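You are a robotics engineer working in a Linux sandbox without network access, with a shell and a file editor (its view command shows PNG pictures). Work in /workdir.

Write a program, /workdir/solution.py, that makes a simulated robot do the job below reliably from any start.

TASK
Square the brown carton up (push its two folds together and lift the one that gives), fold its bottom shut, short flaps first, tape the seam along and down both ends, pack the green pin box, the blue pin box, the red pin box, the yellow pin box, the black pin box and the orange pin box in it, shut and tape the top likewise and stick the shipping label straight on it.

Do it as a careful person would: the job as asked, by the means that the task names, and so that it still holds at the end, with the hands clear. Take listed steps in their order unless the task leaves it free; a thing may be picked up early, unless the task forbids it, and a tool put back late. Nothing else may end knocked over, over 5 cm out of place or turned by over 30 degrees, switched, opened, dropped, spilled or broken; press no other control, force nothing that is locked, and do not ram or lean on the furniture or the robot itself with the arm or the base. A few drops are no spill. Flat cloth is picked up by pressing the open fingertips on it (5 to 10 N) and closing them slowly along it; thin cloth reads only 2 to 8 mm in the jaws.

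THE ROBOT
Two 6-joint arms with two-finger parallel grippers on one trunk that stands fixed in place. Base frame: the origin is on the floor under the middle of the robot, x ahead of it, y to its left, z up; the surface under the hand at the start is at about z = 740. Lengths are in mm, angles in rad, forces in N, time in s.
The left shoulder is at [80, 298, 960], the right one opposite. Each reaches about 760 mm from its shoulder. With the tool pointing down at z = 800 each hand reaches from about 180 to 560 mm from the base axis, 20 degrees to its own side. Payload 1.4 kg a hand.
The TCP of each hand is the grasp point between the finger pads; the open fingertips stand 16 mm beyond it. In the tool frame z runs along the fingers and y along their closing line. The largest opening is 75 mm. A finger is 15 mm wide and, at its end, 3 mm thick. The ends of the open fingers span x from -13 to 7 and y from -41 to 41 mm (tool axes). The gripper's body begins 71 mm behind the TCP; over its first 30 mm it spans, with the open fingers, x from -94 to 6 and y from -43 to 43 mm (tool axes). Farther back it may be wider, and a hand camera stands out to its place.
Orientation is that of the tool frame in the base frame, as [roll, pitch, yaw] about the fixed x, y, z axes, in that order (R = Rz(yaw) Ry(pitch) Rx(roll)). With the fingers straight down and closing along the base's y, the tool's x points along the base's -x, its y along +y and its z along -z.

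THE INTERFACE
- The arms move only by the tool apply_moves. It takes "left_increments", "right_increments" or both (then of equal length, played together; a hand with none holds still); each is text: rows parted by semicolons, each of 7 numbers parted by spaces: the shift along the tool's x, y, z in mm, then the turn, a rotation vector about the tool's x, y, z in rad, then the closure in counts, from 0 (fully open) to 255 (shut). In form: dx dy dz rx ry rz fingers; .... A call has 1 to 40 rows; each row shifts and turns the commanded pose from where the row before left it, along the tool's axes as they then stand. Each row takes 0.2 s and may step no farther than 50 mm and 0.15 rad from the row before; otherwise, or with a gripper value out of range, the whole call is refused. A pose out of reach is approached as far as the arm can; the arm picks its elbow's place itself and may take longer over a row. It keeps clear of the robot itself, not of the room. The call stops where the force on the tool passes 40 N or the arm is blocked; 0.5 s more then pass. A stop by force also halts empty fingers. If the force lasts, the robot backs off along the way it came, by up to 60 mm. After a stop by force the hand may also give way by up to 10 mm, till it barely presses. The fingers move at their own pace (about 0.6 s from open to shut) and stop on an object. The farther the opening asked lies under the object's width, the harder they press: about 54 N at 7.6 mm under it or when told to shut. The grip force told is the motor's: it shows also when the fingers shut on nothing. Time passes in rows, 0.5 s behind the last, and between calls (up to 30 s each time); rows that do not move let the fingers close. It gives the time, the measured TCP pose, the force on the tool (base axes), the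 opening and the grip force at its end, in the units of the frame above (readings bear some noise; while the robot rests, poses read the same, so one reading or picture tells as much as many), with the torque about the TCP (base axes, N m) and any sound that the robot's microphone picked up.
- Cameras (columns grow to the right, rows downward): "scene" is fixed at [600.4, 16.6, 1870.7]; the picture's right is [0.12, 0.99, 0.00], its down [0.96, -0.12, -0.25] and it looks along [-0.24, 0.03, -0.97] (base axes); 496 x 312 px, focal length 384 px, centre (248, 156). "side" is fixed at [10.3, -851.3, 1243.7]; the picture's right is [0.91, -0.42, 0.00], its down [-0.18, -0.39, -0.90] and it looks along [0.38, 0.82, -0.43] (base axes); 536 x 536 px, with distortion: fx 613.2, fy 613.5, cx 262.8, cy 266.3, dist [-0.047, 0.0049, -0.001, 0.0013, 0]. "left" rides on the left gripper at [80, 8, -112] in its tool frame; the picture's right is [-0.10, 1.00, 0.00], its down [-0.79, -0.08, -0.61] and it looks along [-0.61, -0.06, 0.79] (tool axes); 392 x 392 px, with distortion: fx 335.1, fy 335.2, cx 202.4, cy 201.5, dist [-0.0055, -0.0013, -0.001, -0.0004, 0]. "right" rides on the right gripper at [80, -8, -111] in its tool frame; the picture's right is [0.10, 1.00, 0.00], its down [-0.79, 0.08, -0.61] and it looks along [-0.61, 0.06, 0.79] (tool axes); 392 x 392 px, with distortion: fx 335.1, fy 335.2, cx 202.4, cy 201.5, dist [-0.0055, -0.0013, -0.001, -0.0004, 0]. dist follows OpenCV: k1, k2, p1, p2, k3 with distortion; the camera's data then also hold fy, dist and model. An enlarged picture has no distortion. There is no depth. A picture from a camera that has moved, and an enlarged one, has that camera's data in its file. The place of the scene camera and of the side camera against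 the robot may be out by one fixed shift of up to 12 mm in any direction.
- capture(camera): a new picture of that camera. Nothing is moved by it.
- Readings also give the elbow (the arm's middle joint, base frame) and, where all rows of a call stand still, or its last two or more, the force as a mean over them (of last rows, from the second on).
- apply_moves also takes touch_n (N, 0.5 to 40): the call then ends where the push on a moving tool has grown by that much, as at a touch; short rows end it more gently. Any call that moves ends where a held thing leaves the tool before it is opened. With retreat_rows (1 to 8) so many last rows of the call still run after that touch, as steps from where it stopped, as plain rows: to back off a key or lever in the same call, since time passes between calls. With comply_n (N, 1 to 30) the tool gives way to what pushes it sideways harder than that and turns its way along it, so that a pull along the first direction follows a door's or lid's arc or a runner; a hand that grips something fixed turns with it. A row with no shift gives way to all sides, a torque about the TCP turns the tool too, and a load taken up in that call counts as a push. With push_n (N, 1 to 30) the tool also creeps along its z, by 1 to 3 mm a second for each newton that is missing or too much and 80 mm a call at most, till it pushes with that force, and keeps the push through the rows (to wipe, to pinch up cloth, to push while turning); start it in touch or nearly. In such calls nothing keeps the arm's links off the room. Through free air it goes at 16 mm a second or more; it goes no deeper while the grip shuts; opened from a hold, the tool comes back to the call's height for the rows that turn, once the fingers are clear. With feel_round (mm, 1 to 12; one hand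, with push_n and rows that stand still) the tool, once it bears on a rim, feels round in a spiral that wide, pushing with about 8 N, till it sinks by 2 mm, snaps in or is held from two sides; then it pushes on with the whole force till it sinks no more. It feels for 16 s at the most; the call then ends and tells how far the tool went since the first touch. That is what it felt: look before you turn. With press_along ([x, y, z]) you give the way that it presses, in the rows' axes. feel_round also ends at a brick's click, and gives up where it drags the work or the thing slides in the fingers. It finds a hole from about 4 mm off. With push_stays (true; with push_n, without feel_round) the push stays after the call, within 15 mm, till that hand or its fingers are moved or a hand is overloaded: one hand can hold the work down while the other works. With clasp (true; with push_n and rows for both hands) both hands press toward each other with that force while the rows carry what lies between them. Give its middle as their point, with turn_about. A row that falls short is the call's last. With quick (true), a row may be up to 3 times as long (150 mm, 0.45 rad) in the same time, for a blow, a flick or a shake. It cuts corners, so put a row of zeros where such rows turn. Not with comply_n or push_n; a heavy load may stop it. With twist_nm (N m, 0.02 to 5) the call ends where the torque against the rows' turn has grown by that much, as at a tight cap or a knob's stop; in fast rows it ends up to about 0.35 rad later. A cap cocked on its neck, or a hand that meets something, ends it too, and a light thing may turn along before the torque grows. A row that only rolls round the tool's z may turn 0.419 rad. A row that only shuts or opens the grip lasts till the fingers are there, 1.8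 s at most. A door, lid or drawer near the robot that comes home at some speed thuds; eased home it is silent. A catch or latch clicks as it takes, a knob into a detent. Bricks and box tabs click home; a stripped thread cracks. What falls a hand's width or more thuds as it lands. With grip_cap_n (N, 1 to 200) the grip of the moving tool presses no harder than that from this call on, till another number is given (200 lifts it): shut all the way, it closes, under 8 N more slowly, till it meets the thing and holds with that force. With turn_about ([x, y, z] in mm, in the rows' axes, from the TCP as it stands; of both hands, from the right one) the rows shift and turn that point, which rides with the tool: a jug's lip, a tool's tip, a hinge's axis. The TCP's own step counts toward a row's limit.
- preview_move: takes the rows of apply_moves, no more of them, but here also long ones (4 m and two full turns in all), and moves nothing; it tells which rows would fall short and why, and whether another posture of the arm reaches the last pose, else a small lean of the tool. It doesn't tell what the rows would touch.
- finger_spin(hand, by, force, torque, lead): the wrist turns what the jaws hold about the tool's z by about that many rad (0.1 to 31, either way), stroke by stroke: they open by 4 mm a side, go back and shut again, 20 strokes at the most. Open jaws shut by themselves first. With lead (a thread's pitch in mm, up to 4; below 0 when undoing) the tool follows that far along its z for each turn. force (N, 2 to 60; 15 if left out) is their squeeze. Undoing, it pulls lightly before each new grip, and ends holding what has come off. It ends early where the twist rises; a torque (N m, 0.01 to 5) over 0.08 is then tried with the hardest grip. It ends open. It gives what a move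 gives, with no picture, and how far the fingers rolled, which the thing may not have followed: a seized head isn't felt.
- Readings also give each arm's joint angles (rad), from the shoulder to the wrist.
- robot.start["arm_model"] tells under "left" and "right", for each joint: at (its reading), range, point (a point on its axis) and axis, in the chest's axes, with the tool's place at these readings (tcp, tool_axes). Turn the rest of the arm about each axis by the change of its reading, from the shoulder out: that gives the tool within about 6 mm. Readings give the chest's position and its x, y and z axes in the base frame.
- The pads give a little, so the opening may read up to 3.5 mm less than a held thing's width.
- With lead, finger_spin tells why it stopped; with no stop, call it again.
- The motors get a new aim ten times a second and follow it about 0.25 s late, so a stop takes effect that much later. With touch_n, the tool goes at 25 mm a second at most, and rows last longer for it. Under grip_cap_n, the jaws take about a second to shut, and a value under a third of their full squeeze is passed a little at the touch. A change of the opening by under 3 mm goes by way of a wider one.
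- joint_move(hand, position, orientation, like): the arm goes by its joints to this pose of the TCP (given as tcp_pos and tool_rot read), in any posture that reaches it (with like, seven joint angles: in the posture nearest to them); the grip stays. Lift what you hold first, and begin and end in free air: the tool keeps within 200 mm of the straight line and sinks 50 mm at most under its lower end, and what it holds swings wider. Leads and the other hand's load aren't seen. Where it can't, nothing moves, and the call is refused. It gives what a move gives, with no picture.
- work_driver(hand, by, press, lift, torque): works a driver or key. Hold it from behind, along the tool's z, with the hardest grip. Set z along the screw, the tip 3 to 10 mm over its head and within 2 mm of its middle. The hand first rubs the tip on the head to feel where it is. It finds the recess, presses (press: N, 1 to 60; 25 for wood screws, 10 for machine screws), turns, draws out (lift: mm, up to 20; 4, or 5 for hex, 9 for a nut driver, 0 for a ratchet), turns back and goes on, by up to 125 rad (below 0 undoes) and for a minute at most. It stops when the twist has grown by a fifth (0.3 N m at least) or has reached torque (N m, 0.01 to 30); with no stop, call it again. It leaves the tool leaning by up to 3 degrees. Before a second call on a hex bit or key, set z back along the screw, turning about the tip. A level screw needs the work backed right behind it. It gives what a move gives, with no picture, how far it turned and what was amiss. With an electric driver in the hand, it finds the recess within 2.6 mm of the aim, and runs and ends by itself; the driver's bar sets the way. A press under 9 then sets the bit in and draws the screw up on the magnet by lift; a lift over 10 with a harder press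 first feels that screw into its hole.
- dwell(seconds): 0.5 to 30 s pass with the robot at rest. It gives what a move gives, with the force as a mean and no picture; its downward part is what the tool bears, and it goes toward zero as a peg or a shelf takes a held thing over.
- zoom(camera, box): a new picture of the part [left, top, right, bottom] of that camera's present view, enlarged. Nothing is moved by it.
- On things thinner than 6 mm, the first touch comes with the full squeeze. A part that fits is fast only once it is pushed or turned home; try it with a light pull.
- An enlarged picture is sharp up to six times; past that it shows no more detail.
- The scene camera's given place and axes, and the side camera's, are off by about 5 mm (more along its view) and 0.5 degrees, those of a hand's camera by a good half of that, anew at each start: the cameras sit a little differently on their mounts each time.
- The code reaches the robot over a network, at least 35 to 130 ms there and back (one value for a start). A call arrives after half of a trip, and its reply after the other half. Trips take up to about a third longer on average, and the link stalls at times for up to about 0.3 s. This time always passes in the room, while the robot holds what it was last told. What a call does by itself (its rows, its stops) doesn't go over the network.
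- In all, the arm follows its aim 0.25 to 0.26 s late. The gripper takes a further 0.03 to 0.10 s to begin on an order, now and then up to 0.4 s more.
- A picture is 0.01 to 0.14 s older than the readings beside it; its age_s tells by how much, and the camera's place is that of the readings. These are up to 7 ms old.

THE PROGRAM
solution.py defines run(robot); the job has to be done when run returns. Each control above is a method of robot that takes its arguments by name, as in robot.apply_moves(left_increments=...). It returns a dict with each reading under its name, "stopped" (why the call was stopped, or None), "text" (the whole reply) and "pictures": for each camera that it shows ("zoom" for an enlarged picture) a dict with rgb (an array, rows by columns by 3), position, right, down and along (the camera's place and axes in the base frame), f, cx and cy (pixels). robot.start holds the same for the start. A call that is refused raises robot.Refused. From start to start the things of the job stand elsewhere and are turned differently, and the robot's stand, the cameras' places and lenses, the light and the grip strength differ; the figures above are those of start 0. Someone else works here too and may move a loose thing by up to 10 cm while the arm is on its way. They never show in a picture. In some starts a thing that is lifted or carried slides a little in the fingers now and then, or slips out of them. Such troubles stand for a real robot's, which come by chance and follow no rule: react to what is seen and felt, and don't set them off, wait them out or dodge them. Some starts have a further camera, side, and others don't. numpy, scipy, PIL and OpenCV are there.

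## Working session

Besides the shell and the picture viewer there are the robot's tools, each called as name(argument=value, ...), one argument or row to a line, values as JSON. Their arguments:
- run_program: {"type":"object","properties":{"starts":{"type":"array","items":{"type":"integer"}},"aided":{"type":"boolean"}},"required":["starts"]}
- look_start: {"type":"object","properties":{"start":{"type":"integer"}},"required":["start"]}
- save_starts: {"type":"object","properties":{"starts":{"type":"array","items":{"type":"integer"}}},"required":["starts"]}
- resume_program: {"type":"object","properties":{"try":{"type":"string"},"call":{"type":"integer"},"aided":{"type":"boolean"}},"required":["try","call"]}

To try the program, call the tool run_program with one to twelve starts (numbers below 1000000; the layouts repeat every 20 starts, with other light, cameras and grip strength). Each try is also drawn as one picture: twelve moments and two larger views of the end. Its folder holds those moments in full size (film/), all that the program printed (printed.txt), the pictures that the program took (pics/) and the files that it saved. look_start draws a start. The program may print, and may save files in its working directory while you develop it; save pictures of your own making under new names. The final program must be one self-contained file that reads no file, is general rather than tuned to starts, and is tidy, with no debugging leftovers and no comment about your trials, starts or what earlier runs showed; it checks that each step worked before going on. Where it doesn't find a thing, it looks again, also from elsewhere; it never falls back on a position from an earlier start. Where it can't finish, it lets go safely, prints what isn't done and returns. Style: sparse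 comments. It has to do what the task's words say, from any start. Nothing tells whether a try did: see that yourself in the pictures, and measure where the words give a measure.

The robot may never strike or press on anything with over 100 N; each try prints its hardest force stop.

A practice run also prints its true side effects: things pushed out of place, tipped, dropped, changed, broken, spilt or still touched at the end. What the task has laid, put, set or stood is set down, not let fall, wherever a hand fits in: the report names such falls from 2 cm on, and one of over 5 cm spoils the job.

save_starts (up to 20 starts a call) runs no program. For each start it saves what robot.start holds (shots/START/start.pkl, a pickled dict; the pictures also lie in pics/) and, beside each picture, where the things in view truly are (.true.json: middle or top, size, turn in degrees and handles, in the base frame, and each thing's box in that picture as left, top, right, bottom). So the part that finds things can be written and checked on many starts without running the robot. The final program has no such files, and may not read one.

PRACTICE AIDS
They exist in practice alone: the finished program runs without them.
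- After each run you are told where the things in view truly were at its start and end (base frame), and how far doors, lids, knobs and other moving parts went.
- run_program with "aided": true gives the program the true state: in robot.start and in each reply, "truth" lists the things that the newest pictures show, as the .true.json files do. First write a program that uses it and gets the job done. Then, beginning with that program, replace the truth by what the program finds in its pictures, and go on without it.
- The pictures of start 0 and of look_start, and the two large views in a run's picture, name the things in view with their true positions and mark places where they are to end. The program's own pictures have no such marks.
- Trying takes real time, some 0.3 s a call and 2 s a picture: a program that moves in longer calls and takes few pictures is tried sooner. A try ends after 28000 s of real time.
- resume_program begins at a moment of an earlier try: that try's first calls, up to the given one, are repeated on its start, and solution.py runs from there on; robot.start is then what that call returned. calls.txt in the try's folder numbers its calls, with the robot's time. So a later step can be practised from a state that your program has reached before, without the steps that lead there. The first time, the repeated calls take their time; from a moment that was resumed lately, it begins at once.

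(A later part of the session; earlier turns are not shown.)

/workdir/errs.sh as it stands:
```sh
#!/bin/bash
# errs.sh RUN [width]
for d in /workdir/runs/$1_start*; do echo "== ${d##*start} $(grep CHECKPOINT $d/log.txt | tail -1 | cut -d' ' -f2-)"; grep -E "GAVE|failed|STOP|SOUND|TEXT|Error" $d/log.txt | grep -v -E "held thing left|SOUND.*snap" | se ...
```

run_program(
  starts=[162,163,164,165,167,169,170,173,174,175,177,179],
  aided=true,
)

```text
start 162: the program ran to its end; ended at 1206 s after 749 calls; force stops 0; side effects: none; picture: runs/076_start162/film.png
truly, at the start (base frame, mm): brown carton middle [334.0, 56.0, 742.0], turned -86.0 degrees; pin box middle [253.0, 223.0, 755.0], turned -28.0 degrees; brown carton inside top [292.0, 53.0, 823.0], turned -86.0 degrees; pin box middle [357.0, 432.0, 755.0], turned -26.0 degrees; pin box middle [356.0, 272.0, 755.0], turned 175.0 degrees; pin box middle [234.0, 397.0, 755.0], turned 14.0 degrees; pin box middle [459.0, 279.0, 755.0], turned -33.0 degrees; pin box middle [470.0, 378.0, 755.0], turned 120.0 degrees; shipping label middle [402.0, -497.0, 815.0], turned -111.0 degrees; brown carton back bottom flap middle [256.0, -110.0, 751.0], turned to 0.0 degrees (shut 90.0, open 0.0); brown carton front bottom flap middle [245.0, 50.0, 742.0], turned to 0.0 degrees (shut 90.0, open 0.0); brown carton left bottom flap middle [247.0, 80.0, 748.0], turned to 0.0 degrees (shut 90.0, open 0.0); brown carton back wall middle [344.0, -104.0, 751.0], turned to 178.0 degrees (shut 90.0, open 0.0); brown carton left wall middle [332.0, 86.0, 748.0], turned to 2.0 degrees (shut 90.0, open 0.0); brown carton back top flap middle [433.0, -98.0, 751.0], turned to 0.0 degrees (shut 90.0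, open 0.0); brown carton front top flap middle [422.0, 62.0, 742.0], turned to 0.0 degrees (shut 90.0, open 0.0)
truly, at the end (base frame, mm): brown carton middle [419.0, -42.0, 790.0], turned -90.0 degrees; pin box middle [370.0, -116.0, 762.0], turned -88.0 degrees; brown carton inside top [337.0, -41.0, 748.0], turned -90.0 degrees; pin box middle [371.0, -23.0, 761.0], turned -90.0 degrees; pin box middle [307.0, -111.0, 762.0], turned 90.0 degrees; pin box middle [305.0, -25.0, 761.0], turned -88.0 degrees; pin box middle [370.0, -41.0, 790.0], turned -88.0 degrees; pin box middle [309.0, -54.0, 792.0], turned 91.0 degrees; shipping label middle [297.0, -43.0, 841.0], turned -2.0 degrees; label feeder middle [426.0, -506.0, 777.0], turned -111.0 degrees; red tape gun middle [367.0, -328.0, 769.0], turned 1.0 degrees
truly, parts that move: brown carton back bottom flap turns from 90 (shut) to 0 (open) degrees: 0 at the start, -16.6 to 90.4 on the way, 90 at the end; brown carton front bottom flap turns from 90 (shut) to 0 (open) degrees: 0 at the start, -8.6 to 90.4 on the way, 90 at the end; brown carton left bottom flap turns from 90 (shut) to 0 (open) degrees: 0 at the start, 0 to 170.9 on the way, 89.7 at the end; brown carton back wall turns from 90 (shut) to 0 (open) degrees: 178 at the start, 45 to 178 on the way, 92.4 at the end; brown carton left wall turns from 90 (shut) to 0 (open) degrees: 2 at the start, 2 to 135 on the way, 87.6 at the end; brown carton back top flap turns from 90 (shut) to 0 (open) degrees: 0 at the start, -1.3 to 90.3 on the way, 90 at the end; brown carton front top flap turns from 90 (shut) to 0 (open) degrees: 0 at the start, -1.5 to 90.3 on the way, 90 at the end; brown carton left top flap turns from 90 (shut) to 0 (open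) degrees: 0 at the start, -1.4 to 90 on the way, 89.7 at the end

start 163: the program ran to its end; ended at 1195 s after 714 calls; force stops 0; side effects: none; picture: runs/076_start163/film.png
truly, at the start (base frame, mm): brown carton middle [375.0, 85.0, 742.0], turned -90.0 degrees; pin box middle [326.0, 305.0, 755.0], turned 16.0 degrees; brown carton inside top [333.0, 85.0, 823.0], turned -90.0 degrees; pin box middle [276.0, 470.0, 755.0], turned 135.0 degrees; pin box middle [512.0, 443.0, 755.0], turned -129.0 degrees; pin box middle [420.0, 339.0, 755.0], turned -84.0 degrees; pin box middle [534.0, 323.0, 755.0], turned 176.0 degrees; pin box middle [473.0, 244.0, 755.0], turned 148.0 degrees; shipping label middle [375.0, -445.0, 815.0], turned -90.0 degrees; brown carton back bottom flap middle [286.0, -75.0, 751.0], turned to 0.0 degrees (shut 90.0, open 0.0); brown carton front bottom flap middle [286.0, 85.0, 742.0], turned to 0.0 degrees (shut 90.0, open 0.0); brown carton back wall middle [375.0, -75.0, 751.0], turned to 178.0 degrees (shut 90.0, open 0.0); brown carton left bottom flap middle [290.0, 115.0, 748.0], turned to 0.0 degrees (shut 90.0, open 0.0); brown carton left wall middle [375.0, 115.0, 748.0], turned to 2.0 degrees (shut 90.0, open 0.0); brown carton back top flap middle [464.0, -75.0, 751.0], turned to 0.0 degrees (shut 90.0, open 0.0); brown carton front top flap middle [464.0, 85.0, 742.0], turned to 0.0 degrees (shut 90.0, open 0.0)
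truly, at the end (base frame, mm): brown carton middle [419.0, -42.0, 790.0], turned -88.0 degrees; pin box middle [372.0, -117.0, 762.0], turned -86.0 degrees; brown carton inside top [337.0, -44.0, 748.0], turned -88.0 degrees; pin box middle [369.0, -22.0, 761.0], turned 92.0 degrees; pin box middle [312.0, -121.0, 762.0], turned 92.0 degrees; pin box middle [307.0, -29.0, 761.0], turned 92.0 degrees; pin box middle [308.0, -47.0, 790.0], turned 92.0 degrees; pin box middle [369.0, -43.0, 790.0], turned 94.0 degrees; shipping label middle [297.0, -37.0, 840.0], turned 3.0 degrees; label feeder middle [401.0, -445.0, 777.0], turned -90.0 degrees; red tape gun middle [407.0, -288.0, 769.0], turned 4.0 degrees
truly, parts that move: brown carton back bottom flap turns from 90 (shut) to 0 (open) degrees: 0 at the start, -13.6 to 90.4 on the way, 90 at the end; brown carton front bottom flap turns from 90 (shut) to 0 (open) degrees: 0 at the start, -10.5 to 90.5 on the way, 90 at the end; brown carton back wall turns from 90 (shut) to 0 (open) degrees: 178 at the start, 45 to 178 on the way, 92.4 at the end; brown carton left bottom flap turns from 90 (shut) to 0 (open) degrees: 0 at the start, 0 to 172 on the way, 89.7 at the end; brown carton left wall turns from 90 (shut) to 0 (open) degrees: 2 at the start, 2 to 135 on the way, 87.6 at the end; brown carton back top flap turns from 90 (shut) to 0 (open) degrees: 0 at the start, -1.4 to 90.3 on the way, 89.9 at the end; brown carton front top flap turns from 90 (shut) to 0 (open) degrees: 0 at the start, -3.7 to 90.3 on the way, 90 at the end; brown carton left top flap turns from 90 (shut) to 0 (open) degrees: 0 at the start, -1.4 to 92 on the way, 89.7 at the end

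start 164: the program ran to its end; ended at 1883 s after 1086 calls; force stops 0; side effects: none; picture: runs/076_start164/film.png
truly, at the start (base frame, mm): brown carton middle [304.0, -27.0, 742.0], turned -82.0 degrees; pin box middle [208.0, 188.0, 755.0], turned 95.0 degrees; brown carton inside top [262.0, -33.0, 823.0], turned -82.0 degrees; pin box middle [288.0, 354.0, 755.0], turned 60.0 degrees; pin box middle [316.0, 188.0, 755.0], turned 138.0 degrees; pin box middle [529.0, 259.0, 755.0], turned -24.0 degrees; pin box middle [435.0, 201.0, 755.0], turned -101.0 degrees; pin box middle [562.0, 366.0, 755.0], turned -151.0 degrees; shipping label middle [413.0, -562.0, 815.0], turned -109.0 degrees; brown carton left wall middle [300.0, 3.0, 748.0], turned to 2.0 degrees (shut 90.0, open 0.0); brown carton left bottom flap middle [215.0, -9.0, 748.0], turned to 0.0 degrees (shut 90.0, open 0.0); brown carton front bottom flap middle [216.0, -39.0, 742.0], turned to 0.0 degrees (shut 90.0, open 0.0); brown carton left top flap middle [384.0, 15.0, 748.0], turned to 0.0 degrees (shut 90.0, open 0.0); brown carton front top flap middle [392.0, -15.0, 742.0], turned to 0.0 degrees (shut 90.0, open 0.0); brown carton back wall middle [326.0, -185.0, 751.0], turned to 178.0 degrees (shut 90.0, open 0.0); brown carton back bottom flap middle [238.0, -198.0, 751.0], turned to 0.0 degrees (shut 90.0, open 0.0)
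truly, at the end (base frame, mm): brown carton middle [409.0, -50.0, 790.0], turned -89.0 degrees; pin box middle [361.0, -117.0, 762.0], turned 93.0 degrees; brown carton inside top [327.0, -51.0, 748.0], turned -89.0 degrees; pin box middle [360.0, -35.0, 761.0], turned -88.0 degrees; pin box middle [298.0, -116.0, 762.0], turned 91.0 degrees; pin box middle [295.0, -34.0, 761.0], turned -87.0 degrees; pin box middle [296.0, -63.0, 792.0], turned 93.0 degrees; shipping label middle [300.0, -57.0, 841.0], turned 0.0 degrees; label feeder middle [438.0, -571.0, 777.0], turned -109.0 degrees; red tape gun middle [406.0, -405.0, 769.0], turned -4.0 degrees; brown carton right wall middle [328.0, -166.0, 790.0], turned to 87.7 degrees (shut 90.0, open 0.0); brown carton right top flap middle [326.0, -125.0, 834.0], turned to 89.7 degrees (shut 90.0, open 0.0)
truly, parts that move: brown carton left wall turns from 90 (shut) to 0 (open) degrees: 2 at the start, 2 to 99.6 on the way, 87.7 at the end; brown carton left bottom flap turns from 90 (shut) to 0 (open) degrees: 0 at the start, 0 to 172 on the way, 89.7 at the end; brown carton front bottom flap turns from 90 (shut) to 0 (open) degrees: 0 at the start, -7.7 to 90.4 on the way, 90 at the end; brown carton left top flap turns from 90 (shut) to 0 (open) degrees: 0 at the start, -1.3 to 92.8 on the way, 89.7 at the end; brown carton front top flap turns from 90 (shut) to 0 (open) degrees: 0 at the start, -1.3 to 90.3 on the way, 90 at the end; brown carton back wall turns from 90 (shut) to 0 (open) degrees: 178 at the start, 45 to 178 on the way, 92.3 at the end; brown carton back bottom flap turns from 90 (shut) to 0 (open) degrees: 0 at the start, -22.6 to 90.5 on the way, 90 at the end; brown carton right bottom flap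 turns from 90 (shut) to 0 (open) degrees: -0 at the start, -0 to 171.2 on the way, 89.7 at the end

start 165: the program ran to its end; ended at 1078 s after 655 calls; force stops 0; side effects: none; picture: runs/076_start165/film.png
truly, at the start (base frame, mm): brown carton middle [375.0, 85.0, 742.0], turned -90.0 degrees; pin box middle [485.0, 466.0, 755.0], turned 18.0 degrees; brown carton inside top [333.0, 85.0, 823.0], turned -90.0 degrees; pin box middle [252.0, 391.0, 755.0], turned -11.0 degrees; pin box middle [270.0, 489.0, 755.0], turned 87.0 degrees; pin box middle [386.0, 443.0, 755.0], turned 118.0 degrees; pin box middle [549.0, 364.0, 755.0], turned -82.0 degrees; pin box middle [466.0, 275.0, 755.0], turned -149.0 degrees; shipping label middle [375.0, -445.0, 815.0], turned -90.0 degrees; brown carton back bottom flap middle [286.0, -75.0, 751.0], turned to 0.0 degrees (shut 90.0, open 0.0); brown carton front bottom flap middle [286.0, 85.0, 742.0], turned to 0.0 degrees (shut 90.0, open 0.0); brown carton back wall middle [375.0, -75.0, 751.0], turned to 178.0 degrees (shut 90.0, open 0.0); brown carton left bottom flap middle [290.0, 115.0, 748.0], turned to 0.0 degrees (shut 90.0, open 0.0); brown carton left wall middle [375.0, 115.0, 748.0], turned to 2.0 degrees (shut 90.0, open 0.0); brown carton back top flap middle [464.0, -75.0, 751.0], turned to 0.0 degrees (shut 90.0, open 0.0); brown carton front top flap middle [464.0, 85.0, 742.0], turned to 0.0 degrees (shut 90.0, open 0.0)
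truly, at the end (base frame, mm): brown carton middle [422.0, -47.0, 790.0], turned -90.0 degrees; pin box middle [374.0, -114.0, 762.0], turned -89.0 degrees; brown carton inside top [340.0, -47.0, 748.0], turned -90.0 degrees; pin box middle [373.0, -28.0, 761.0], turned -89.0 degrees; pin box middle [310.0, -116.0, 762.0], turned -91.0 degrees; pin box middle [311.0, -24.0, 762.0], turned 92.0 degrees; pin box middle [373.0, -60.0, 792.0], turned 92.0 degrees; pin box middle [312.0, -62.0, 792.0], turned 92.0 degrees; shipping label middle [300.0, -44.0, 840.0], turned 2.0 degrees; label feeder middle [401.0, -445.0, 777.0], turned -90.0 degrees; red tape gun middle [402.0, -289.0, 769.0], turned 3.0 degrees; brown carton right wall middle [340.0, -162.0, 790.0], turned to 87.6 degrees (shut 90.0, open 0.0)
truly, parts that move: brown carton back bottom flap turns from 90 (shut) to 0 (open) degrees: 0 at the start, -13.5 to 90.4 on the way, 90 at the end; brown carton front bottom flap turns from 90 (shut) to 0 (open) degrees: 0 at the start, -10.5 to 90.4 on the way, 90 at the end; brown carton back wall turns from 90 (shut) to 0 (open) degrees: 178 at the start, 45 to 178 on the way, 92.4 at the end; brown carton left bottom flap turns from 90 (shut) to 0 (open) degrees: 0 at the start, 0 to 172 on the way, 89.7 at the end; brown carton left wall turns from 90 (shut) to 0 (open) degrees: 2 at the start, 2 to 135 on the way, 87.6 at the end; brown carton back top flap turns from 90 (shut) to 0 (open) degrees: 0 at the start, -1.4 to 90.3 on the way, 89.9 at the end; brown carton front top flap turns from 90 (shut) to 0 (open) degrees: 0 at the start, -3.4 to 90.3 on the way, 90 at the end; brown carton left top flap turns from 90 (shut) to 0 (open) degrees: 0 at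 the start, -1.4 to 92.8 on the way, 89.7 at the end

start 167: the program ran to its end; ended at 1184 s after 721 calls; force stops 0; side effects: none; picture: runs/076_start167/film.png
truly, at the start (base frame, mm): brown carton middle [379.0, -47.0, 742.0], turned -93.0 degrees; pin box middle [588.0, 220.0, 755.0], turned 94.0 degrees; brown carton inside top [337.0, -44.0, 823.0], turned -93.0 degrees; pin box middle [242.0, 195.0, 755.0], turned 92.0 degrees; pin box middle [347.0, 144.0, 755.0], turned -10.0 degrees; pin box middle [337.0, 275.0, 755.0], turned -108.0 degrees; pin box middle [484.0, 204.0, 755.0], turned -18.0 degrees; pin box middle [426.0, 346.0, 755.0], turned 122.0 degrees; shipping label middle [295.0, -572.0, 815.0], turned -77.0 degrees; brown carton left bottom flap middle [296.0, -12.0, 748.0], turned to 0.0 degrees (shut 90.0, open 0.0); brown carton front bottom flap middle [290.0, -42.0, 742.0], turned to 0.0 degrees (shut 90.0, open 0.0); brown carton left wall middle [381.0, -17.0, 748.0], turned to 2.0 degrees (shut 90.0, open 0.0); brown carton back bottom flap middle [281.0, -201.0, 751.0], turned to 0.0 degrees (shut 90.0, open 0.0); brown carton back wall middle [370.0, -206.0, 751.0], turned to 178.0 degrees (shut 90.0, open 0.0); brown carton right bottom flap middle [283.0, -232.0, 745.0], turned to -0.0 degrees (shut 90.0, open 0.0); brown carton left top flap middle [466.0, -22.0, 748.0], turned to 0.0 degrees (shut 90.0, open 0.0)
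truly, at the end (base frame, mm): brown carton middle [410.0, -39.0, 790.0], turned -89.0 degrees; pin box middle [361.0, -114.0, 762.0], turned 93.0 degrees; brown carton inside top [328.0, -41.0, 748.0], turned -89.0 degrees; pin box middle [301.0, -110.0, 762.0], turned 93.0 degrees; pin box middle [360.0, -19.0, 761.0], turned 91.0 degrees; pin box middle [296.0, -25.0, 761.0], turned 94.0 degrees; pin box middle [360.0, -40.0, 790.0], turned -87.0 degrees; pin box middle [303.0, -53.0, 792.0], turned 93.0 degrees; shipping label middle [299.0, -40.0, 840.0], turned 2.0 degrees; label feeder middle [320.0, -566.0, 777.0], turned -77.0 degrees; red tape gun middle [425.0, -394.0, 769.0], turned 7.0 degrees
truly, parts that move: brown carton left bottom flap turns from 90 (shut) to 0 (open) degrees: 0 at the start, 0 to 171.9 on the way, 89.7 at the end; brown carton front bottom flap turns from 90 (shut) to 0 (open) degrees: 0 at the start, -7.8 to 90.5 on the way, 90 at the end; brown carton left wall turns from 90 (shut) to 0 (open) degrees: 2 at the start, 2 to 99.5 on the way, 87.6 at the end; brown carton back bottom flap turns from 90 (shut) to 0 (open) degrees: 0 at the start, -17.4 to 90.5 on the way, 90 at the end; brown carton back wall turns from 90 (shut) to 0 (open) degrees: 178 at the start, 45 to 178 on the way, 92.4 at the end; brown carton right bottom flap turns from 90 (shut) to 0 (open) degrees: -0 at the start, -0 to 172 on the way, 89.7 at the end; brown carton left top flap turns from 90 (shut) to 0 (open) degrees: 0 at the start, -1.4 to 91.4 on the way, 89.7 at the end; brown carton right wall turns from 90 (shut) to 0 (open) degrees: 2 at the start, 2 to 135 on the way, 87.6 at the end

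start 169: the program ran to its end; ended at 1126 s after 699 calls; force stops 0; side effects: none; picture: runs/076_start169/film.png
truly, at the start (base frame, mm): brown carton middle [302.0, 130.0, 742.0], turned -90.0 degrees; pin box middle [315.0, 465.0, 755.0], turned -4.0 degrees; brown carton inside top [260.0, 130.0, 823.0], turned -90.0 degrees; pin box middle [385.0, 287.0, 755.0], turned 0.0 degrees; pin box middle [436.0, 457.0, 755.0], turned 110.0 degrees; pin box middle [298.0, 385.0, 755.0], turned 14.0 degrees; pin box middle [250.0, 300.0, 755.0], turned -20.0 degrees; pin box middle [521.0, 387.0, 755.0], turned -75.0 degrees; shipping label middle [246.0, -429.0, 815.0], turned -80.0 degrees; brown carton back wall middle [301.0, -30.0, 751.0], turned to 178.0 degrees (shut 90.0, open 0.0); brown carton back bottom flap middle [212.0, -29.0, 751.0], turned to 0.0 degrees (shut 90.0, open 0.0); brown carton front bottom flap middle [213.0, 131.0, 742.0], turned to 0.0 degrees (shut 90.0, open 0.0); brown carton right wall middle [301.0, -60.0, 745.0], turned to 2.0 degrees (shut 90.0, open 0.0); brown carton right bottom flap middle [216.0, -59.0, 745.0], turned to -0.0 degrees (shut 90.0, open 0.0); brown carton left wall middle [302.0, 160.0, 748.0], turned to 2.0 degrees (shut 90.0, open 0.0); brown carton left bottom flap middle [217.0, 161.0, 748.0], turned to 0.0 degrees (shut 90.0, open 0.0)
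truly, at the end (base frame, mm): brown carton middle [413.0, -46.0, 790.0], turned -91.0 degrees; pin box middle [363.0, -116.0, 762.0], turned -89.0 degrees; brown carton inside top [331.0, -45.0, 748.0], turned -91.0 degrees; pin box middle [301.0, -114.0, 762.0], turned -91.0 degrees; pin box middle [363.0, -23.0, 761.0], turned 91.0 degrees; pin box middle [301.0, -28.0, 761.0], turned -89.0 degrees; pin box middle [361.0, -59.0, 792.0], turned -91.0 degrees; pin box middle [300.0, -58.0, 792.0], turned 90.0 degrees; shipping label middle [295.0, -44.0, 840.0], turned 0.0 degrees; label feeder middle [271.0, -425.0, 777.0], turned -80.0 degrees; red tape gun middle [361.0, -232.0, 769.0], turned -2.0 degrees
truly, parts that move: brown carton back wall turns from 90 (shut) to 0 (open) degrees: 178 at the start, 45 to 178 on the way, 92.4 at the end; brown carton back bottom flap turns from 90 (shut) to 0 (open) degrees: 0 at the start, -18.1 to 90.4 on the way, 90 at the end; brown carton front bottom flap turns from 90 (shut) to 0 (open) degrees: 0 at the start, -8.6 to 90.5 on the way, 90 at the end; brown carton right wall turns from 90 (shut) to 0 (open) degrees: 2 at the start, 2 to 135 on the way, 87.6 at the end; brown carton right bottom flap turns from 90 (shut) to 0 (open) degrees: -0 at the start, -0 to 172 on the way, 89.7 at the end; brown carton left wall turns from 90 (shut) to 0 (open) degrees: 2 at the start, 2 to 101.4 on the way, 87.6 at the end; brown carton left bottom flap turns from 90 (shut) to 0 (open) degrees: 0 at the start, 0 to 172 on the way, 89.7 at the end; brown carton left top flap turns from 90 (shut) to 0 (open) degrees: 0 at the start, -1.4 to 91.7 on the way, 89.7 at the end

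start 170: the program ran to its end; ended at 1247 s after 744 calls; force stops 0; side effects: none; picture: runs/076_start170/film.png
truly, at the start (base frame, mm): brown carton middle [257.0, -90.0, 742.0], turned -91.0 degrees; pin box middle [309.0, 196.0, 755.0], turned -140.0 degrees; brown carton inside top [215.0, -90.0, 823.0], turned -91.0 degrees; pin box middle [227.0, 318.0, 755.0], turned -71.0 degrees; pin box middle [266.0, 92.0, 755.0], turned 180.0 degrees; pin box middle [320.0, 297.0, 755.0], turned -46.0 degrees; pin box middle [427.0, 37.0, 755.0], turned 91.0 degrees; pin box middle [519.0, 273.0, 755.0], turned 84.0 degrees; shipping label middle [354.0, -628.0, 815.0], turned -90.0 degrees; brown carton left top flap middle [342.0, -62.0, 748.0], turned to 0.0 degrees (shut 90.0, open 0.0); brown carton front top flap middle [346.0, -92.0, 742.0], turned to 0.0 degrees (shut 90.0, open 0.0); brown carton left wall middle [257.0, -60.0, 748.0], turned to 2.0 degrees (shut 90.0, open 0.0); brown carton left bottom flap middle [172.0, -59.0, 748.0], turned to 0.0 degrees (shut 90.0, open 0.0); brown carton back top flap middle [343.0, -252.0, 751.0], turned to 0.0 degrees (shut 90.0, open 0.0); carton leaflet middle [561.0, -98.0, 885.0], turned -91.0 degrees; brown carton back wall middle [254.0, -250.0, 751.0], turned to 178.0 degrees (shut 90.0, open 0.0)
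truly, at the end (base frame, mm): brown carton middle [419.0, -39.0, 790.0], turned -89.0 degrees; pin box middle [370.0, -109.0, 762.0], turned 92.0 degrees; brown carton inside top [337.0, -41.0, 748.0], turned -89.0 degrees; pin box middle [368.0, -23.0, 761.0], turned -88.0 degrees; pin box middle [308.0, -107.0, 762.0], turned -90.0 degrees; pin box middle [306.0, -23.0, 761.0], turned -87.0 degrees; pin box middle [369.0, -54.0, 792.0], turned 91.0 degrees; pin box middle [308.0, -53.0, 792.0], turned 92.0 degrees; shipping label middle [309.0, -41.0, 840.0], turned 0.0 degrees; label feeder middle [380.0, -627.0, 777.0], turned -90.0 degrees; red tape gun middle [396.0, -448.0, 769.0], turned -13.0 degrees
truly, parts that move: brown carton left top flap turns from 90 (shut) to 0 (open) degrees: 0 at the start, -1.3 to 92.6 on the way, 89.7 at the end; brown carton front top flap turns from 90 (shut) to 0 (open) degrees: 0 at the start, -1.5 to 90.3 on the way, 90 at the end; brown carton left wall turns from 90 (shut) to 0 (open) degrees: 2 at the start, 2 to 100 on the way, 87.6 at the end; brown carton left bottom flap turns from 90 (shut) to 0 (open) degrees: 0 at the start, 0 to 171.8 on the way, 89.7 at the end; brown carton back top flap turns from 90 (shut) to 0 (open) degrees: 0 at the start, -1.4 to 90.3 on the way, 90 at the end; brown carton back wall turns from 90 (shut) to 0 (open) degrees: 178 at the start, 45 to 178 on the way, 92.4 at the end; brown carton right wall turns from 90 (shut) to 0 (open) degrees: 2 at the start, 2 to 135 on the way, 87.6 at the end; brown carton back bottom flap turns from 90 (shut) to 0 (open) degrees: 0 at the start, -16.2 to 90.4 on the way, 90 at the end

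start 173: the program ran to its end; ended at 1104 s after 651 calls; force stops 0; side effects: none; picture: runs/076_start173/film.png
truly, at the start (base frame, mm): brown carton middle [358.0, 127.0, 742.0], turned -81.0 degrees; pin box middle [258.0, 306.0, 755.0], turned -110.0 degrees; brown carton inside top [317.0, 121.0, 823.0], turned -81.0 degrees; pin box middle [275.0, 438.0, 755.0], turned -63.0 degrees; pin box middle [352.0, 324.0, 755.0], turned -133.0 degrees; pin box middle [429.0, 436.0, 755.0], turned 61.0 degrees; pin box middle [471.0, 329.0, 755.0], turned -12.0 degrees; pin box middle [538.0, 463.0, 755.0], turned -144.0 degrees; shipping label middle [481.0, -416.0, 815.0], turned -112.0 degrees; brown carton back bottom flap middle [295.0, -45.0, 751.0], turned to 0.0 degrees (shut 90.0, open 0.0); brown carton front bottom flap middle [270.0, 113.0, 742.0], turned to 0.0 degrees (shut 90.0, open 0.0); brown carton left bottom flap middle [270.0, 144.0, 748.0], turned to 0.0 degrees (shut 90.0, open 0.0); brown carton back wall middle [383.0, -31.0, 751.0], turned to 178.0 degrees (shut 90.0, open 0.0); brown carton left wall middle [354.0, 157.0, 748.0], turned to 2.0 degrees (shut 90.0, open 0.0); brown carton back top flap middle [471.0, -17.0, 751.0], turned to 0.0 degrees (shut 90.0, open 0.0); brown carton front top flap middle [446.0, 141.0, 742.0], turned to 0.0 degrees (shut 90.0, open 0.0)
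truly, at the end (base frame, mm): brown carton middle [416.0, -39.0, 790.0], turned -89.0 degrees; pin box middle [369.0, -113.0, 762.0], turned 91.0 degrees; brown carton inside top [335.0, -40.0, 748.0], turned -89.0 degrees; pin box middle [366.0, -21.0, 761.0], turned 91.0 degrees; pin box middle [306.0, -108.0, 762.0], turned 90.0 degrees; pin box middle [303.0, -22.0, 761.0], turned -88.0 degrees; pin box middle [366.0, -39.0, 790.0], turned -89.0 degrees; pin box middle [308.0, -59.0, 792.0], turned 92.0 degrees; shipping label middle [295.0, -27.0, 840.0], turned 1.0 degrees; label feeder middle [505.0, -426.0, 777.0], turned -112.0 degrees
truly, parts that move: brown carton back bottom flap turns from 90 (shut) to 0 (open) degrees: 0 at the start, -12.6 to 90.4 on the way, 90 at the end; brown carton front bottom flap turns from 90 (shut) to 0 (open) degrees: 0 at the start, -8.8 to 90.5 on the way, 90 at the end; brown carton left bottom flap turns from 90 (shut) to 0 (open) degrees: 0 at the start, 0 to 172 on the way, 89.7 at the end; brown carton back wall turns from 90 (shut) to 0 (open) degrees: 178 at the start, 45 to 178 on the way, 91.4 at the end; brown carton left wall turns from 90 (shut) to 0 (open) degrees: 2 at the start, 2 to 135 on the way, 88.6 at the end; brown carton back top flap turns from 90 (shut) to 0 (open) degrees: 0 at the start, -1.5 to 90.3 on the way, 89.9 at the end; brown carton front top flap turns from 90 (shut) to 0 (open) degrees: 0 at the start, -4.8 to 90.3 on the way, 90 at the end; brown carton left top flap turns from 90 (shut) to 0 (open) degrees: 0 at the start, -1.4 to 90 on the way, 89.7 at the end

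start 174: the program ran to its end; ended at 1305 s after 797 calls; force stops 0; side effects: none; picture: runs/076_start174/film.png
truly, at the start (base frame, mm): brown carton middle [325.0, 35.0, 742.0], turned -90.0 degrees; pin box middle [240.0, 235.0, 755.0], turned -87.0 degrees; brown carton inside top [283.0, 35.0, 823.0], turned -90.0 degrees; pin box middle [342.0, 446.0, 755.0], turned -37.0 degrees; pin box middle [415.0, 240.0, 755.0], turned 143.0 degrees; pin box middle [308.0, 320.0, 755.0], turned 174.0 degrees; pin box middle [234.0, 413.0, 755.0], turned -136.0 degrees; pin box middle [512.0, 358.0, 755.0], turned 147.0 degrees; shipping label middle [325.0, -495.0, 815.0], turned -90.0 degrees; brown carton left bottom flap middle [240.0, 65.0, 748.0], turned to 0.0 degrees (shut 90.0, open 0.0); brown carton front bottom flap middle [236.0, 35.0, 742.0], turned to 0.0 degrees (shut 90.0, open 0.0); brown carton left wall middle [325.0, 65.0, 748.0], turned to 2.0 degrees (shut 90.0, open 0.0); brown carton left top flap middle [410.0, 65.0, 748.0], turned to 0.0 degrees (shut 90.0, open 0.0); brown carton back bottom flap middle [236.0, -125.0, 751.0], turned to 0.0 degrees (shut 90.0, open 0.0); brown carton front top flap middle [414.0, 35.0, 742.0], turned to 0.0 degrees (shut 90.0, open 0.0); brown carton back wall middle [325.0, -125.0, 751.0], turned to 178.0 degrees (shut 90.0, open 0.0)
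truly, at the end (base frame, mm): brown carton middle [414.0, -35.0, 790.0], turned -90.0 degrees; pin box middle [365.0, -96.0, 762.0], turned -88.0 degrees; brown carton inside top [333.0, -35.0, 748.0], turned -90.0 degrees; pin box middle [366.0, -17.0, 761.0], turned -89.0 degrees; pin box middle [303.0, -111.0, 762.0], turned 90.0 degrees; pin box middle [302.0, -17.0, 761.0], turned 89.0 degrees; pin box middle [365.0, -52.0, 792.0], turned 92.0 degrees; pin box middle [305.0, -36.0, 790.0], turned 90.0 degrees; shipping label middle [307.0, -32.0, 840.0], turned -1.0 degrees; label feeder middle [351.0, -495.0, 777.0], turned -90.0 degrees; red tape gun middle [358.0, -335.0, 769.0], turned 2.0 degrees
truly, parts that move: brown carton left bottom flap turns from 90 (shut) to 0 (open) degrees: 0 at the start, 0 to 172 on the way, 89.7 at the end; brown carton front bottom flap turns from 90 (shut) to 0 (open) degrees: 0 at the start, -7.4 to 90.5 on the way, 90 at the end; brown carton left wall turns from 90 (shut) to 0 (open) degrees: 2 at the start, 2 to 135 on the way, 87.6 at the end; brown carton left top flap turns from 90 (shut) to 0 (open) degrees: 0 at the start, -1.4 to 94 on the way, 89.7 at the end; brown carton back bottom flap turns from 90 (shut) to 0 (open) degrees: 0 at the start, -22.1 to 90.4 on the way, 90 at the end; brown carton front top flap turns from 90 (shut) to 0 (open) degrees: 0 at the start, -4.1 to 90.3 on the way, 90 at the end; brown carton back wall turns from 90 (shut) to 0 (open) degrees: 178 at the start, 45 to 178 on the way, 92.4 at the end; brown carton back top flap turns from 90 (shut) to 0 (open) degrees: 0 at the start, -1.4 to 90.3 on the way, 89.8 at the end

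start 175: the program ran to its end; ended at 1147 s after 700 calls; force stops 0; side effects: none; picture: runs/076_start175/film.png
truly, at the start (base frame, mm): brown carton middle [321.0, -110.0, 742.0], turned -84.0 degrees; pin box middle [270.0, 356.0, 755.0], turned -1.0 degrees; brown carton inside top [279.0, -114.0, 823.0], turned -84.0 degrees; pin box middle [215.0, 266.0, 755.0], turned 0.0 degrees; pin box middle [366.0, 126.0, 755.0], turned -8.0 degrees; pin box middle [257.0, 178.0, 755.0], turned -174.0 degrees; pin box middle [545.0, 169.0, 755.0], turned 96.0 degrees; pin box middle [399.0, 295.0, 755.0], turned 83.0 degrees; shipping label middle [383.0, -643.0, 815.0], turned -77.0 degrees; brown carton left wall middle [318.0, -80.0, 748.0], turned to 2.0 degrees (shut 90.0, open 0.0); brown carton left bottom flap middle [233.0, -89.0, 748.0], turned to 0.0 degrees (shut 90.0, open 0.0); brown carton left top flap middle [402.0, -70.0, 748.0], turned to 0.0 degrees (shut 90.0, open 0.0); brown carton front bottom flap middle [233.0, -120.0, 742.0], turned to 0.0 degrees (shut 90.0, open 0.0); brown carton front top flap middle [409.0, -100.0, 742.0], turned to 0.0 degrees (shut 90.0, open 0.0); carton leaflet middle [564.0, -116.0, 885.0], turned -91.0 degrees; brown carton back wall middle [339.0, -269.0, 751.0], turned to 178.0 degrees (shut 90.0, open 0.0)
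truly, at the end (base frame, mm): brown carton middle [414.0, -36.0, 790.0], turned -88.0 degrees; pin box middle [369.0, -103.0, 762.0], turned -89.0 degrees; brown carton inside top [333.0, -39.0, 748.0], turned -88.0 degrees; pin box middle [362.0, -21.0, 761.0], turned -88.0 degrees; pin box middle [305.0, -106.0, 762.0], turned -91.0 degrees; pin box middle [298.0, -14.0, 762.0], turned 92.0 degrees; pin box middle [367.0, -49.0, 792.0], turned 94.0 degrees; pin box middle [305.0, -52.0, 792.0], turned 93.0 degrees; shipping label middle [303.0, -40.0, 840.0], turned 1.0 degrees; red tape gun middle [409.0, -477.0, 769.0], turned 2.0 degrees; label feeder middle [408.0, -637.0, 777.0], turned -77.0 degrees
truly, parts that move: brown carton left wall turns from 90 (shut) to 0 (open) degrees: 2 at the start, 2 to 135 on the way, 89.1 at the end; brown carton left bottom flap turns from 90 (shut) to 0 (open) degrees: 0 at the start, 0 to 171.1 on the way, 89.7 at the end; brown carton left top flap turns from 90 (shut) to 0 (open) degrees: 0 at the start, -1.1 to 90 on the way, 89.7 at the end; brown carton front bottom flap turns from 90 (shut) to 0 (open) degrees: 0 at the start, -7.6 to 90.5 on the way, 90 at the end; brown carton front top flap turns from 90 (shut) to 0 (open) degrees: 0 at the start, -1.4 to 90.3 on the way, 90 at the end; brown carton back wall turns from 90 (shut) to 0 (open) degrees: 178 at the start, 45 to 178 on the way, 90.9 at the end; brown carton back bottom flap turns from 90 (shut) to 0 (open) degrees: 0 at the start, -29 to 90.4 on the way, 90 at the end; door lever turns from 0 (shut) to 40 (open) degrees: -0 at the start, -0 to -0 on the way, -0 at the end

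start 177: the program ran to its end; ended at 1246 s after 794 calls; force stops 0; side effects: none; picture: runs/076_start177/film.png
truly, at the start (base frame, mm): brown carton middle [475.0, 35.0, 742.0], turned -90.0 degrees; pin box middle [384.0, 397.0, 755.0], turned -110.0 degrees; brown carton inside top [433.0, 35.0, 823.0], turned -90.0 degrees; pin box middle [500.0, 363.0, 755.0], turned 173.0 degrees; pin box middle [514.0, 260.0, 755.0], turned -16.0 degrees; pin box middle [482.0, 434.0, 755.0], turned -168.0 degrees; pin box middle [636.0, 250.0, 755.0], turned 83.0 degrees; pin box middle [616.0, 351.0, 755.0], turned 25.0 degrees; shipping label middle [475.0, -495.0, 815.0], turned -90.0 degrees; brown carton back bottom flap middle [386.0, -125.0, 751.0], turned to 0.0 degrees (shut 90.0, open 0.0); brown carton front bottom flap middle [386.0, 35.0, 742.0], turned to 0.0 degrees (shut 90.0, open 0.0); brown carton left bottom flap middle [390.0, 65.0, 748.0], turned to 0.0 degrees (shut 90.0, open 0.0); brown carton right bottom flap middle [390.0, -155.0, 745.0], turned to -0.0 degrees (shut 90.0, open 0.0); brown carton back wall middle [475.0, -125.0, 751.0], turned to 178.0 degrees (shut 90.0, open 0.0); brown carton left wall middle [475.0, 65.0, 748.0], turned to 2.0 degrees (shut 90.0, open 0.0); brown carton right wall middle [475.0, -155.0, 745.0], turned to 2.0 degrees (shut 90.0, open 0.0)
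truly, at the end (base frame, mm): brown carton middle [511.0, -34.0, 790.0], turned -89.0 degrees; pin box middle [462.0, -102.0, 762.0], turned 91.0 degrees; brown carton inside top [429.0, -35.0, 748.0], turned -89.0 degrees; pin box middle [462.0, -19.0, 761.0], turned 91.0 degrees; pin box middle [400.0, -105.0, 762.0], turned 90.0 degrees; pin box middle [397.0, -20.0, 761.0], turned 93.0 degrees; pin box middle [461.0, -45.0, 792.0], turned 92.0 degrees; pin box middle [399.0, -50.0, 792.0], turned -88.0 degrees; shipping label middle [394.0, -31.0, 841.0], turned 0.0 degrees; label feeder middle [501.0, -495.0, 777.0], turned -90.0 degrees
truly, parts that move: brown carton back bottom flap turns from 90 (shut) to 0 (open) degrees: 0 at the start, -12 to 90.4 on the way, 90 at the end; brown carton front bottom flap turns from 90 (shut) to 0 (open) degrees: 0 at the start, -9.4 to 90.4 on the way, 90 at the end; brown carton left bottom flap turns from 90 (shut) to 0 (open) degrees: 0 at the start, 0 to 166.8 on the way, 89.7 at the end; brown carton right bottom flap turns from 90 (shut) to 0 (open) degrees: -0 at the start, -0 to 171.1 on the way, 89.7 at the end; brown carton back wall turns from 90 (shut) to 0 (open) degrees: 178 at the start, 45 to 178 on the way, 92.4 at the end; brown carton left wall turns from 90 (shut) to 0 (open) degrees: 2 at the start, 2 to 101.4 on the way, 87.6 at the end; brown carton right wall turns from 90 (shut) to 0 (open) degrees: 2 at the start, 2 to 135 on the way, 87.6 at the end; brown carton left top flap turns from 90 (shut) to 0 (open) degrees: 0 at the start, -1.4 to 90.2 on the way, 89.7 at the end

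start 179: the program ran to its end; ended at 1156 s after 709 calls; force stops 0; side effects: none; picture: runs/076_start179/film.png
truly, at the start (base frame, mm): brown carton middle [390.0, 115.0, 742.0], turned -81.0 degrees; pin box middle [376.0, 307.0, 755.0], turned 15.0 degrees; brown carton inside top [349.0, 109.0, 823.0], turned -81.0 degrees; pin box middle [315.0, 480.0, 755.0], turned -110.0 degrees; pin box middle [489.0, 344.0, 755.0], turned 131.0 degrees; pin box middle [407.0, 449.0, 755.0], turned -60.0 degrees; pin box middle [596.0, 347.0, 755.0], turned -26.0 degrees; pin box middle [598.0, 459.0, 755.0], turned -134.0 degrees; shipping label middle [415.0, -419.0, 815.0], turned -77.0 degrees; brown carton back bottom flap middle [328.0, -57.0, 751.0], turned to 0.0 degrees (shut 90.0, open 0.0); brown carton right bottom flap middle [337.0, -86.0, 745.0], turned to -0.0 degrees (shut 90.0, open 0.0); brown carton front bottom flap middle [303.0, 101.0, 742.0], turned to 0.0 degrees (shut 90.0, open 0.0); brown carton back wall middle [416.0, -42.0, 751.0], turned to 178.0 degrees (shut 90.0, open 0.0); brown carton left bottom flap middle [302.0, 131.0, 748.0], turned to 0.0 degrees (shut 90.0, open 0.0); brown carton right wall middle [421.0, -72.0, 745.0], turned to 2.0 degrees (shut 90.0, open 0.0); brown carton left wall middle [386.0, 145.0, 748.0], turned to 2.0 degrees (shut 90.0, open 0.0)
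truly, at the end (base frame, mm): brown carton middle [441.0, -47.0, 790.0], turned -90.0 degrees; pin box middle [392.0, -113.0, 762.0], turned -89.0 degrees; brown carton inside top [359.0, -47.0, 748.0], turned -90.0 degrees; pin box middle [393.0, -27.0, 761.0], turned 89.0 degrees; pin box middle [329.0, -117.0, 762.0], turned 89.0 degrees; pin box middle [329.0, -30.0, 761.0], turned 91.0 degrees; pin box middle [391.0, -57.0, 792.0], turned -90.0 degrees; pin box middle [331.0, -61.0, 792.0], turned 91.0 degrees; shipping label middle [327.0, -52.0, 840.0], turned -2.0 degrees; label feeder middle [441.0, -413.0, 777.0], turned -77.0 degrees
truly, parts that move: brown carton back bottom flap turns from 90 (shut) to 0 (open) degrees: 0 at the start, -16.6 to 90.4 on the way, 90 at the end; brown carton right bottom flap turns from 90 (shut) to 0 (open) degrees: -0 at the start, -0 to 172 on the way, 89.7 at the end; brown carton front bottom flap turns from 90 (shut) to 0 (open) degrees: 0 at the start, -10 to 90.4 on the way, 90 at the end; brown carton back wall turns from 90 (shut) to 0 (open) degrees: 178 at the start, 45 to 178 on the way, 92.4 at the end; brown carton left bottom flap turns from 90 (shut) to 0 (open) degrees: 0 at the start, 0 to 172 on the way, 89.7 at the end; brown carton right wall turns from 90 (shut) to 0 (open) degrees: 2 at the start, 2 to 135 on the way, 87.6 at the end; brown carton left wall turns from 90 (shut) to 0 (open) degrees: 2 at the start, 2 to 100.9 on the way, 87.6 at the end; brown carton left top flap turns from 90 (shut) to 0 (open) degrees: 0 at the start, -1.4 to 90.5 on the way, 89.7 at the end
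```

```bash
cd /workdir; ./errs.sh 076 130; python3 build.py
```

```text
== 162 return_gun call 749 t 1206.0
83s #58 failed the tape gun slipped from the fingers
   SOUND 463 ['heard: thud']
== 163 return_gun call 714 t 1195.2
315s #180 failed the carton was not found as it should stand
== 164 return_gun call 1086 t 1883.2
433s #247 failed the tape did not come off in one piece
878s #494 failed the red pin box is not where it was
943s #534 failed the yellow pin box slipped from the fingers
969s #554 failed the yellow pin box slipped from the fingers
1353s #799 failed the tape did not come off in one piece
1538s #897 failed the tape did not come off in one piece
   TEXT 1082 right : row 1 (row 1: the arm can't take that pose from this posture; short by 0.0 mm and 0.07 rad)
== 165 return_gun call 655 t 1078.2
600s #357 failed the red pin box is not where it was
== 167 return_gun call 721 t 1183.4
333s #197 failed the tape gun slipped from the fingers
676s #403 failed the blue pin box is not where it was
== 169 return_gun call 699 t 1126.1
== 170 return_gun call 744 t 1246.9
409s #242 failed the tape did not take
== 173 return_gun call 651 t 1103.5
== 174 return_gun call 797 t 1304.6
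   SOUND 333 ['heard: thud']
1001s #616 failed the tape did not come off in one piece
== 175 return_gun call 700 t 1146.7
== 177 return_gun call 794 t 1246.0
132s #87 failed the flat carton did not open
== 179 return_gun call 709 t 1156.4
2622 lines
```

```bash
cd /workdir && ls runs | tail -15 && grep -n "one piece" runs/076_start164/log.txt runs/076_start174/log.txt | head; wc -l src/*.py solution.py
```

```text
073_start144
074_start144
075_start159
076_start162
076_start163
076_start164
076_start165
076_start167
076_start169
076_start170
076_start173
076_start174
076_start175
076_start177
076_start179
runs/076_start164/log.txt:104:433s #247 failed the tape did not come off in one piece C[278, -208, 869] yaw-58 tilt90 backW=92 gun[277, -53, 1112] yaw-86 tilt88 lbf=95 leftW=88 box[208, 188, 755]t0 box[288, 354, 755]t0 box[316, 188, 755]t0 box[529, 259, 755]t0 box[435, 201, 755]t0 box[562, 366, 755]t0
runs/076_start164/log.txt:328:1353s #799 failed the tape did not come off in one piece C[412, -136, 790] yaw-61 tilt90 gun[277, -79, 1028] yaw-87 tilt88 leftW=88 box[402, -218, 762]t0 box[360, -144, 761]t4 box[347, -248, 762]t0 box[304, -175, 761]t5 box[318, -201, 792]t0
runs/076_start164/log.txt:392:1538s #897 failed the tape did not come off in one piece C[412, -137, 790] yaw-61 tilt90 gun[279, -79, 1031] yaw-85 tilt88 leftW=88 box[403, -219, 762]t0 box[361, -145, 761]t4 box[347, -248, 762]t0 box[305, -176, 761]t4 box[319, -201, 792]t0
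runs/076_start174/log.txt:238:1001s #616 failed the tape did not come off in one piece C[437, -82, 790] yaw-56 tilt90 gun[301, -39, 1044] yaw-62 tilt89 leftW=88 box[431, -159, 762]t0 box[386, -93, 761]t4 box[388, -207, 762]t0 box[334, -130, 761]t4 box[405, -123, 792]t1 box[348, -144, 790]t4
   185 src/a_kin.py
   374 src/b_motion.py
   192 src/c_vision.py
   300 src/d_find.py
   135 src/e_sight.py
   218 src/f_gun.py
   704 src/g_carton.py
   168 src/h_tape.py
   258 src/i_pack.py
   131 src/j_label.py
    22 src/z_run.py
  2621 solution.py
  5308 total
```

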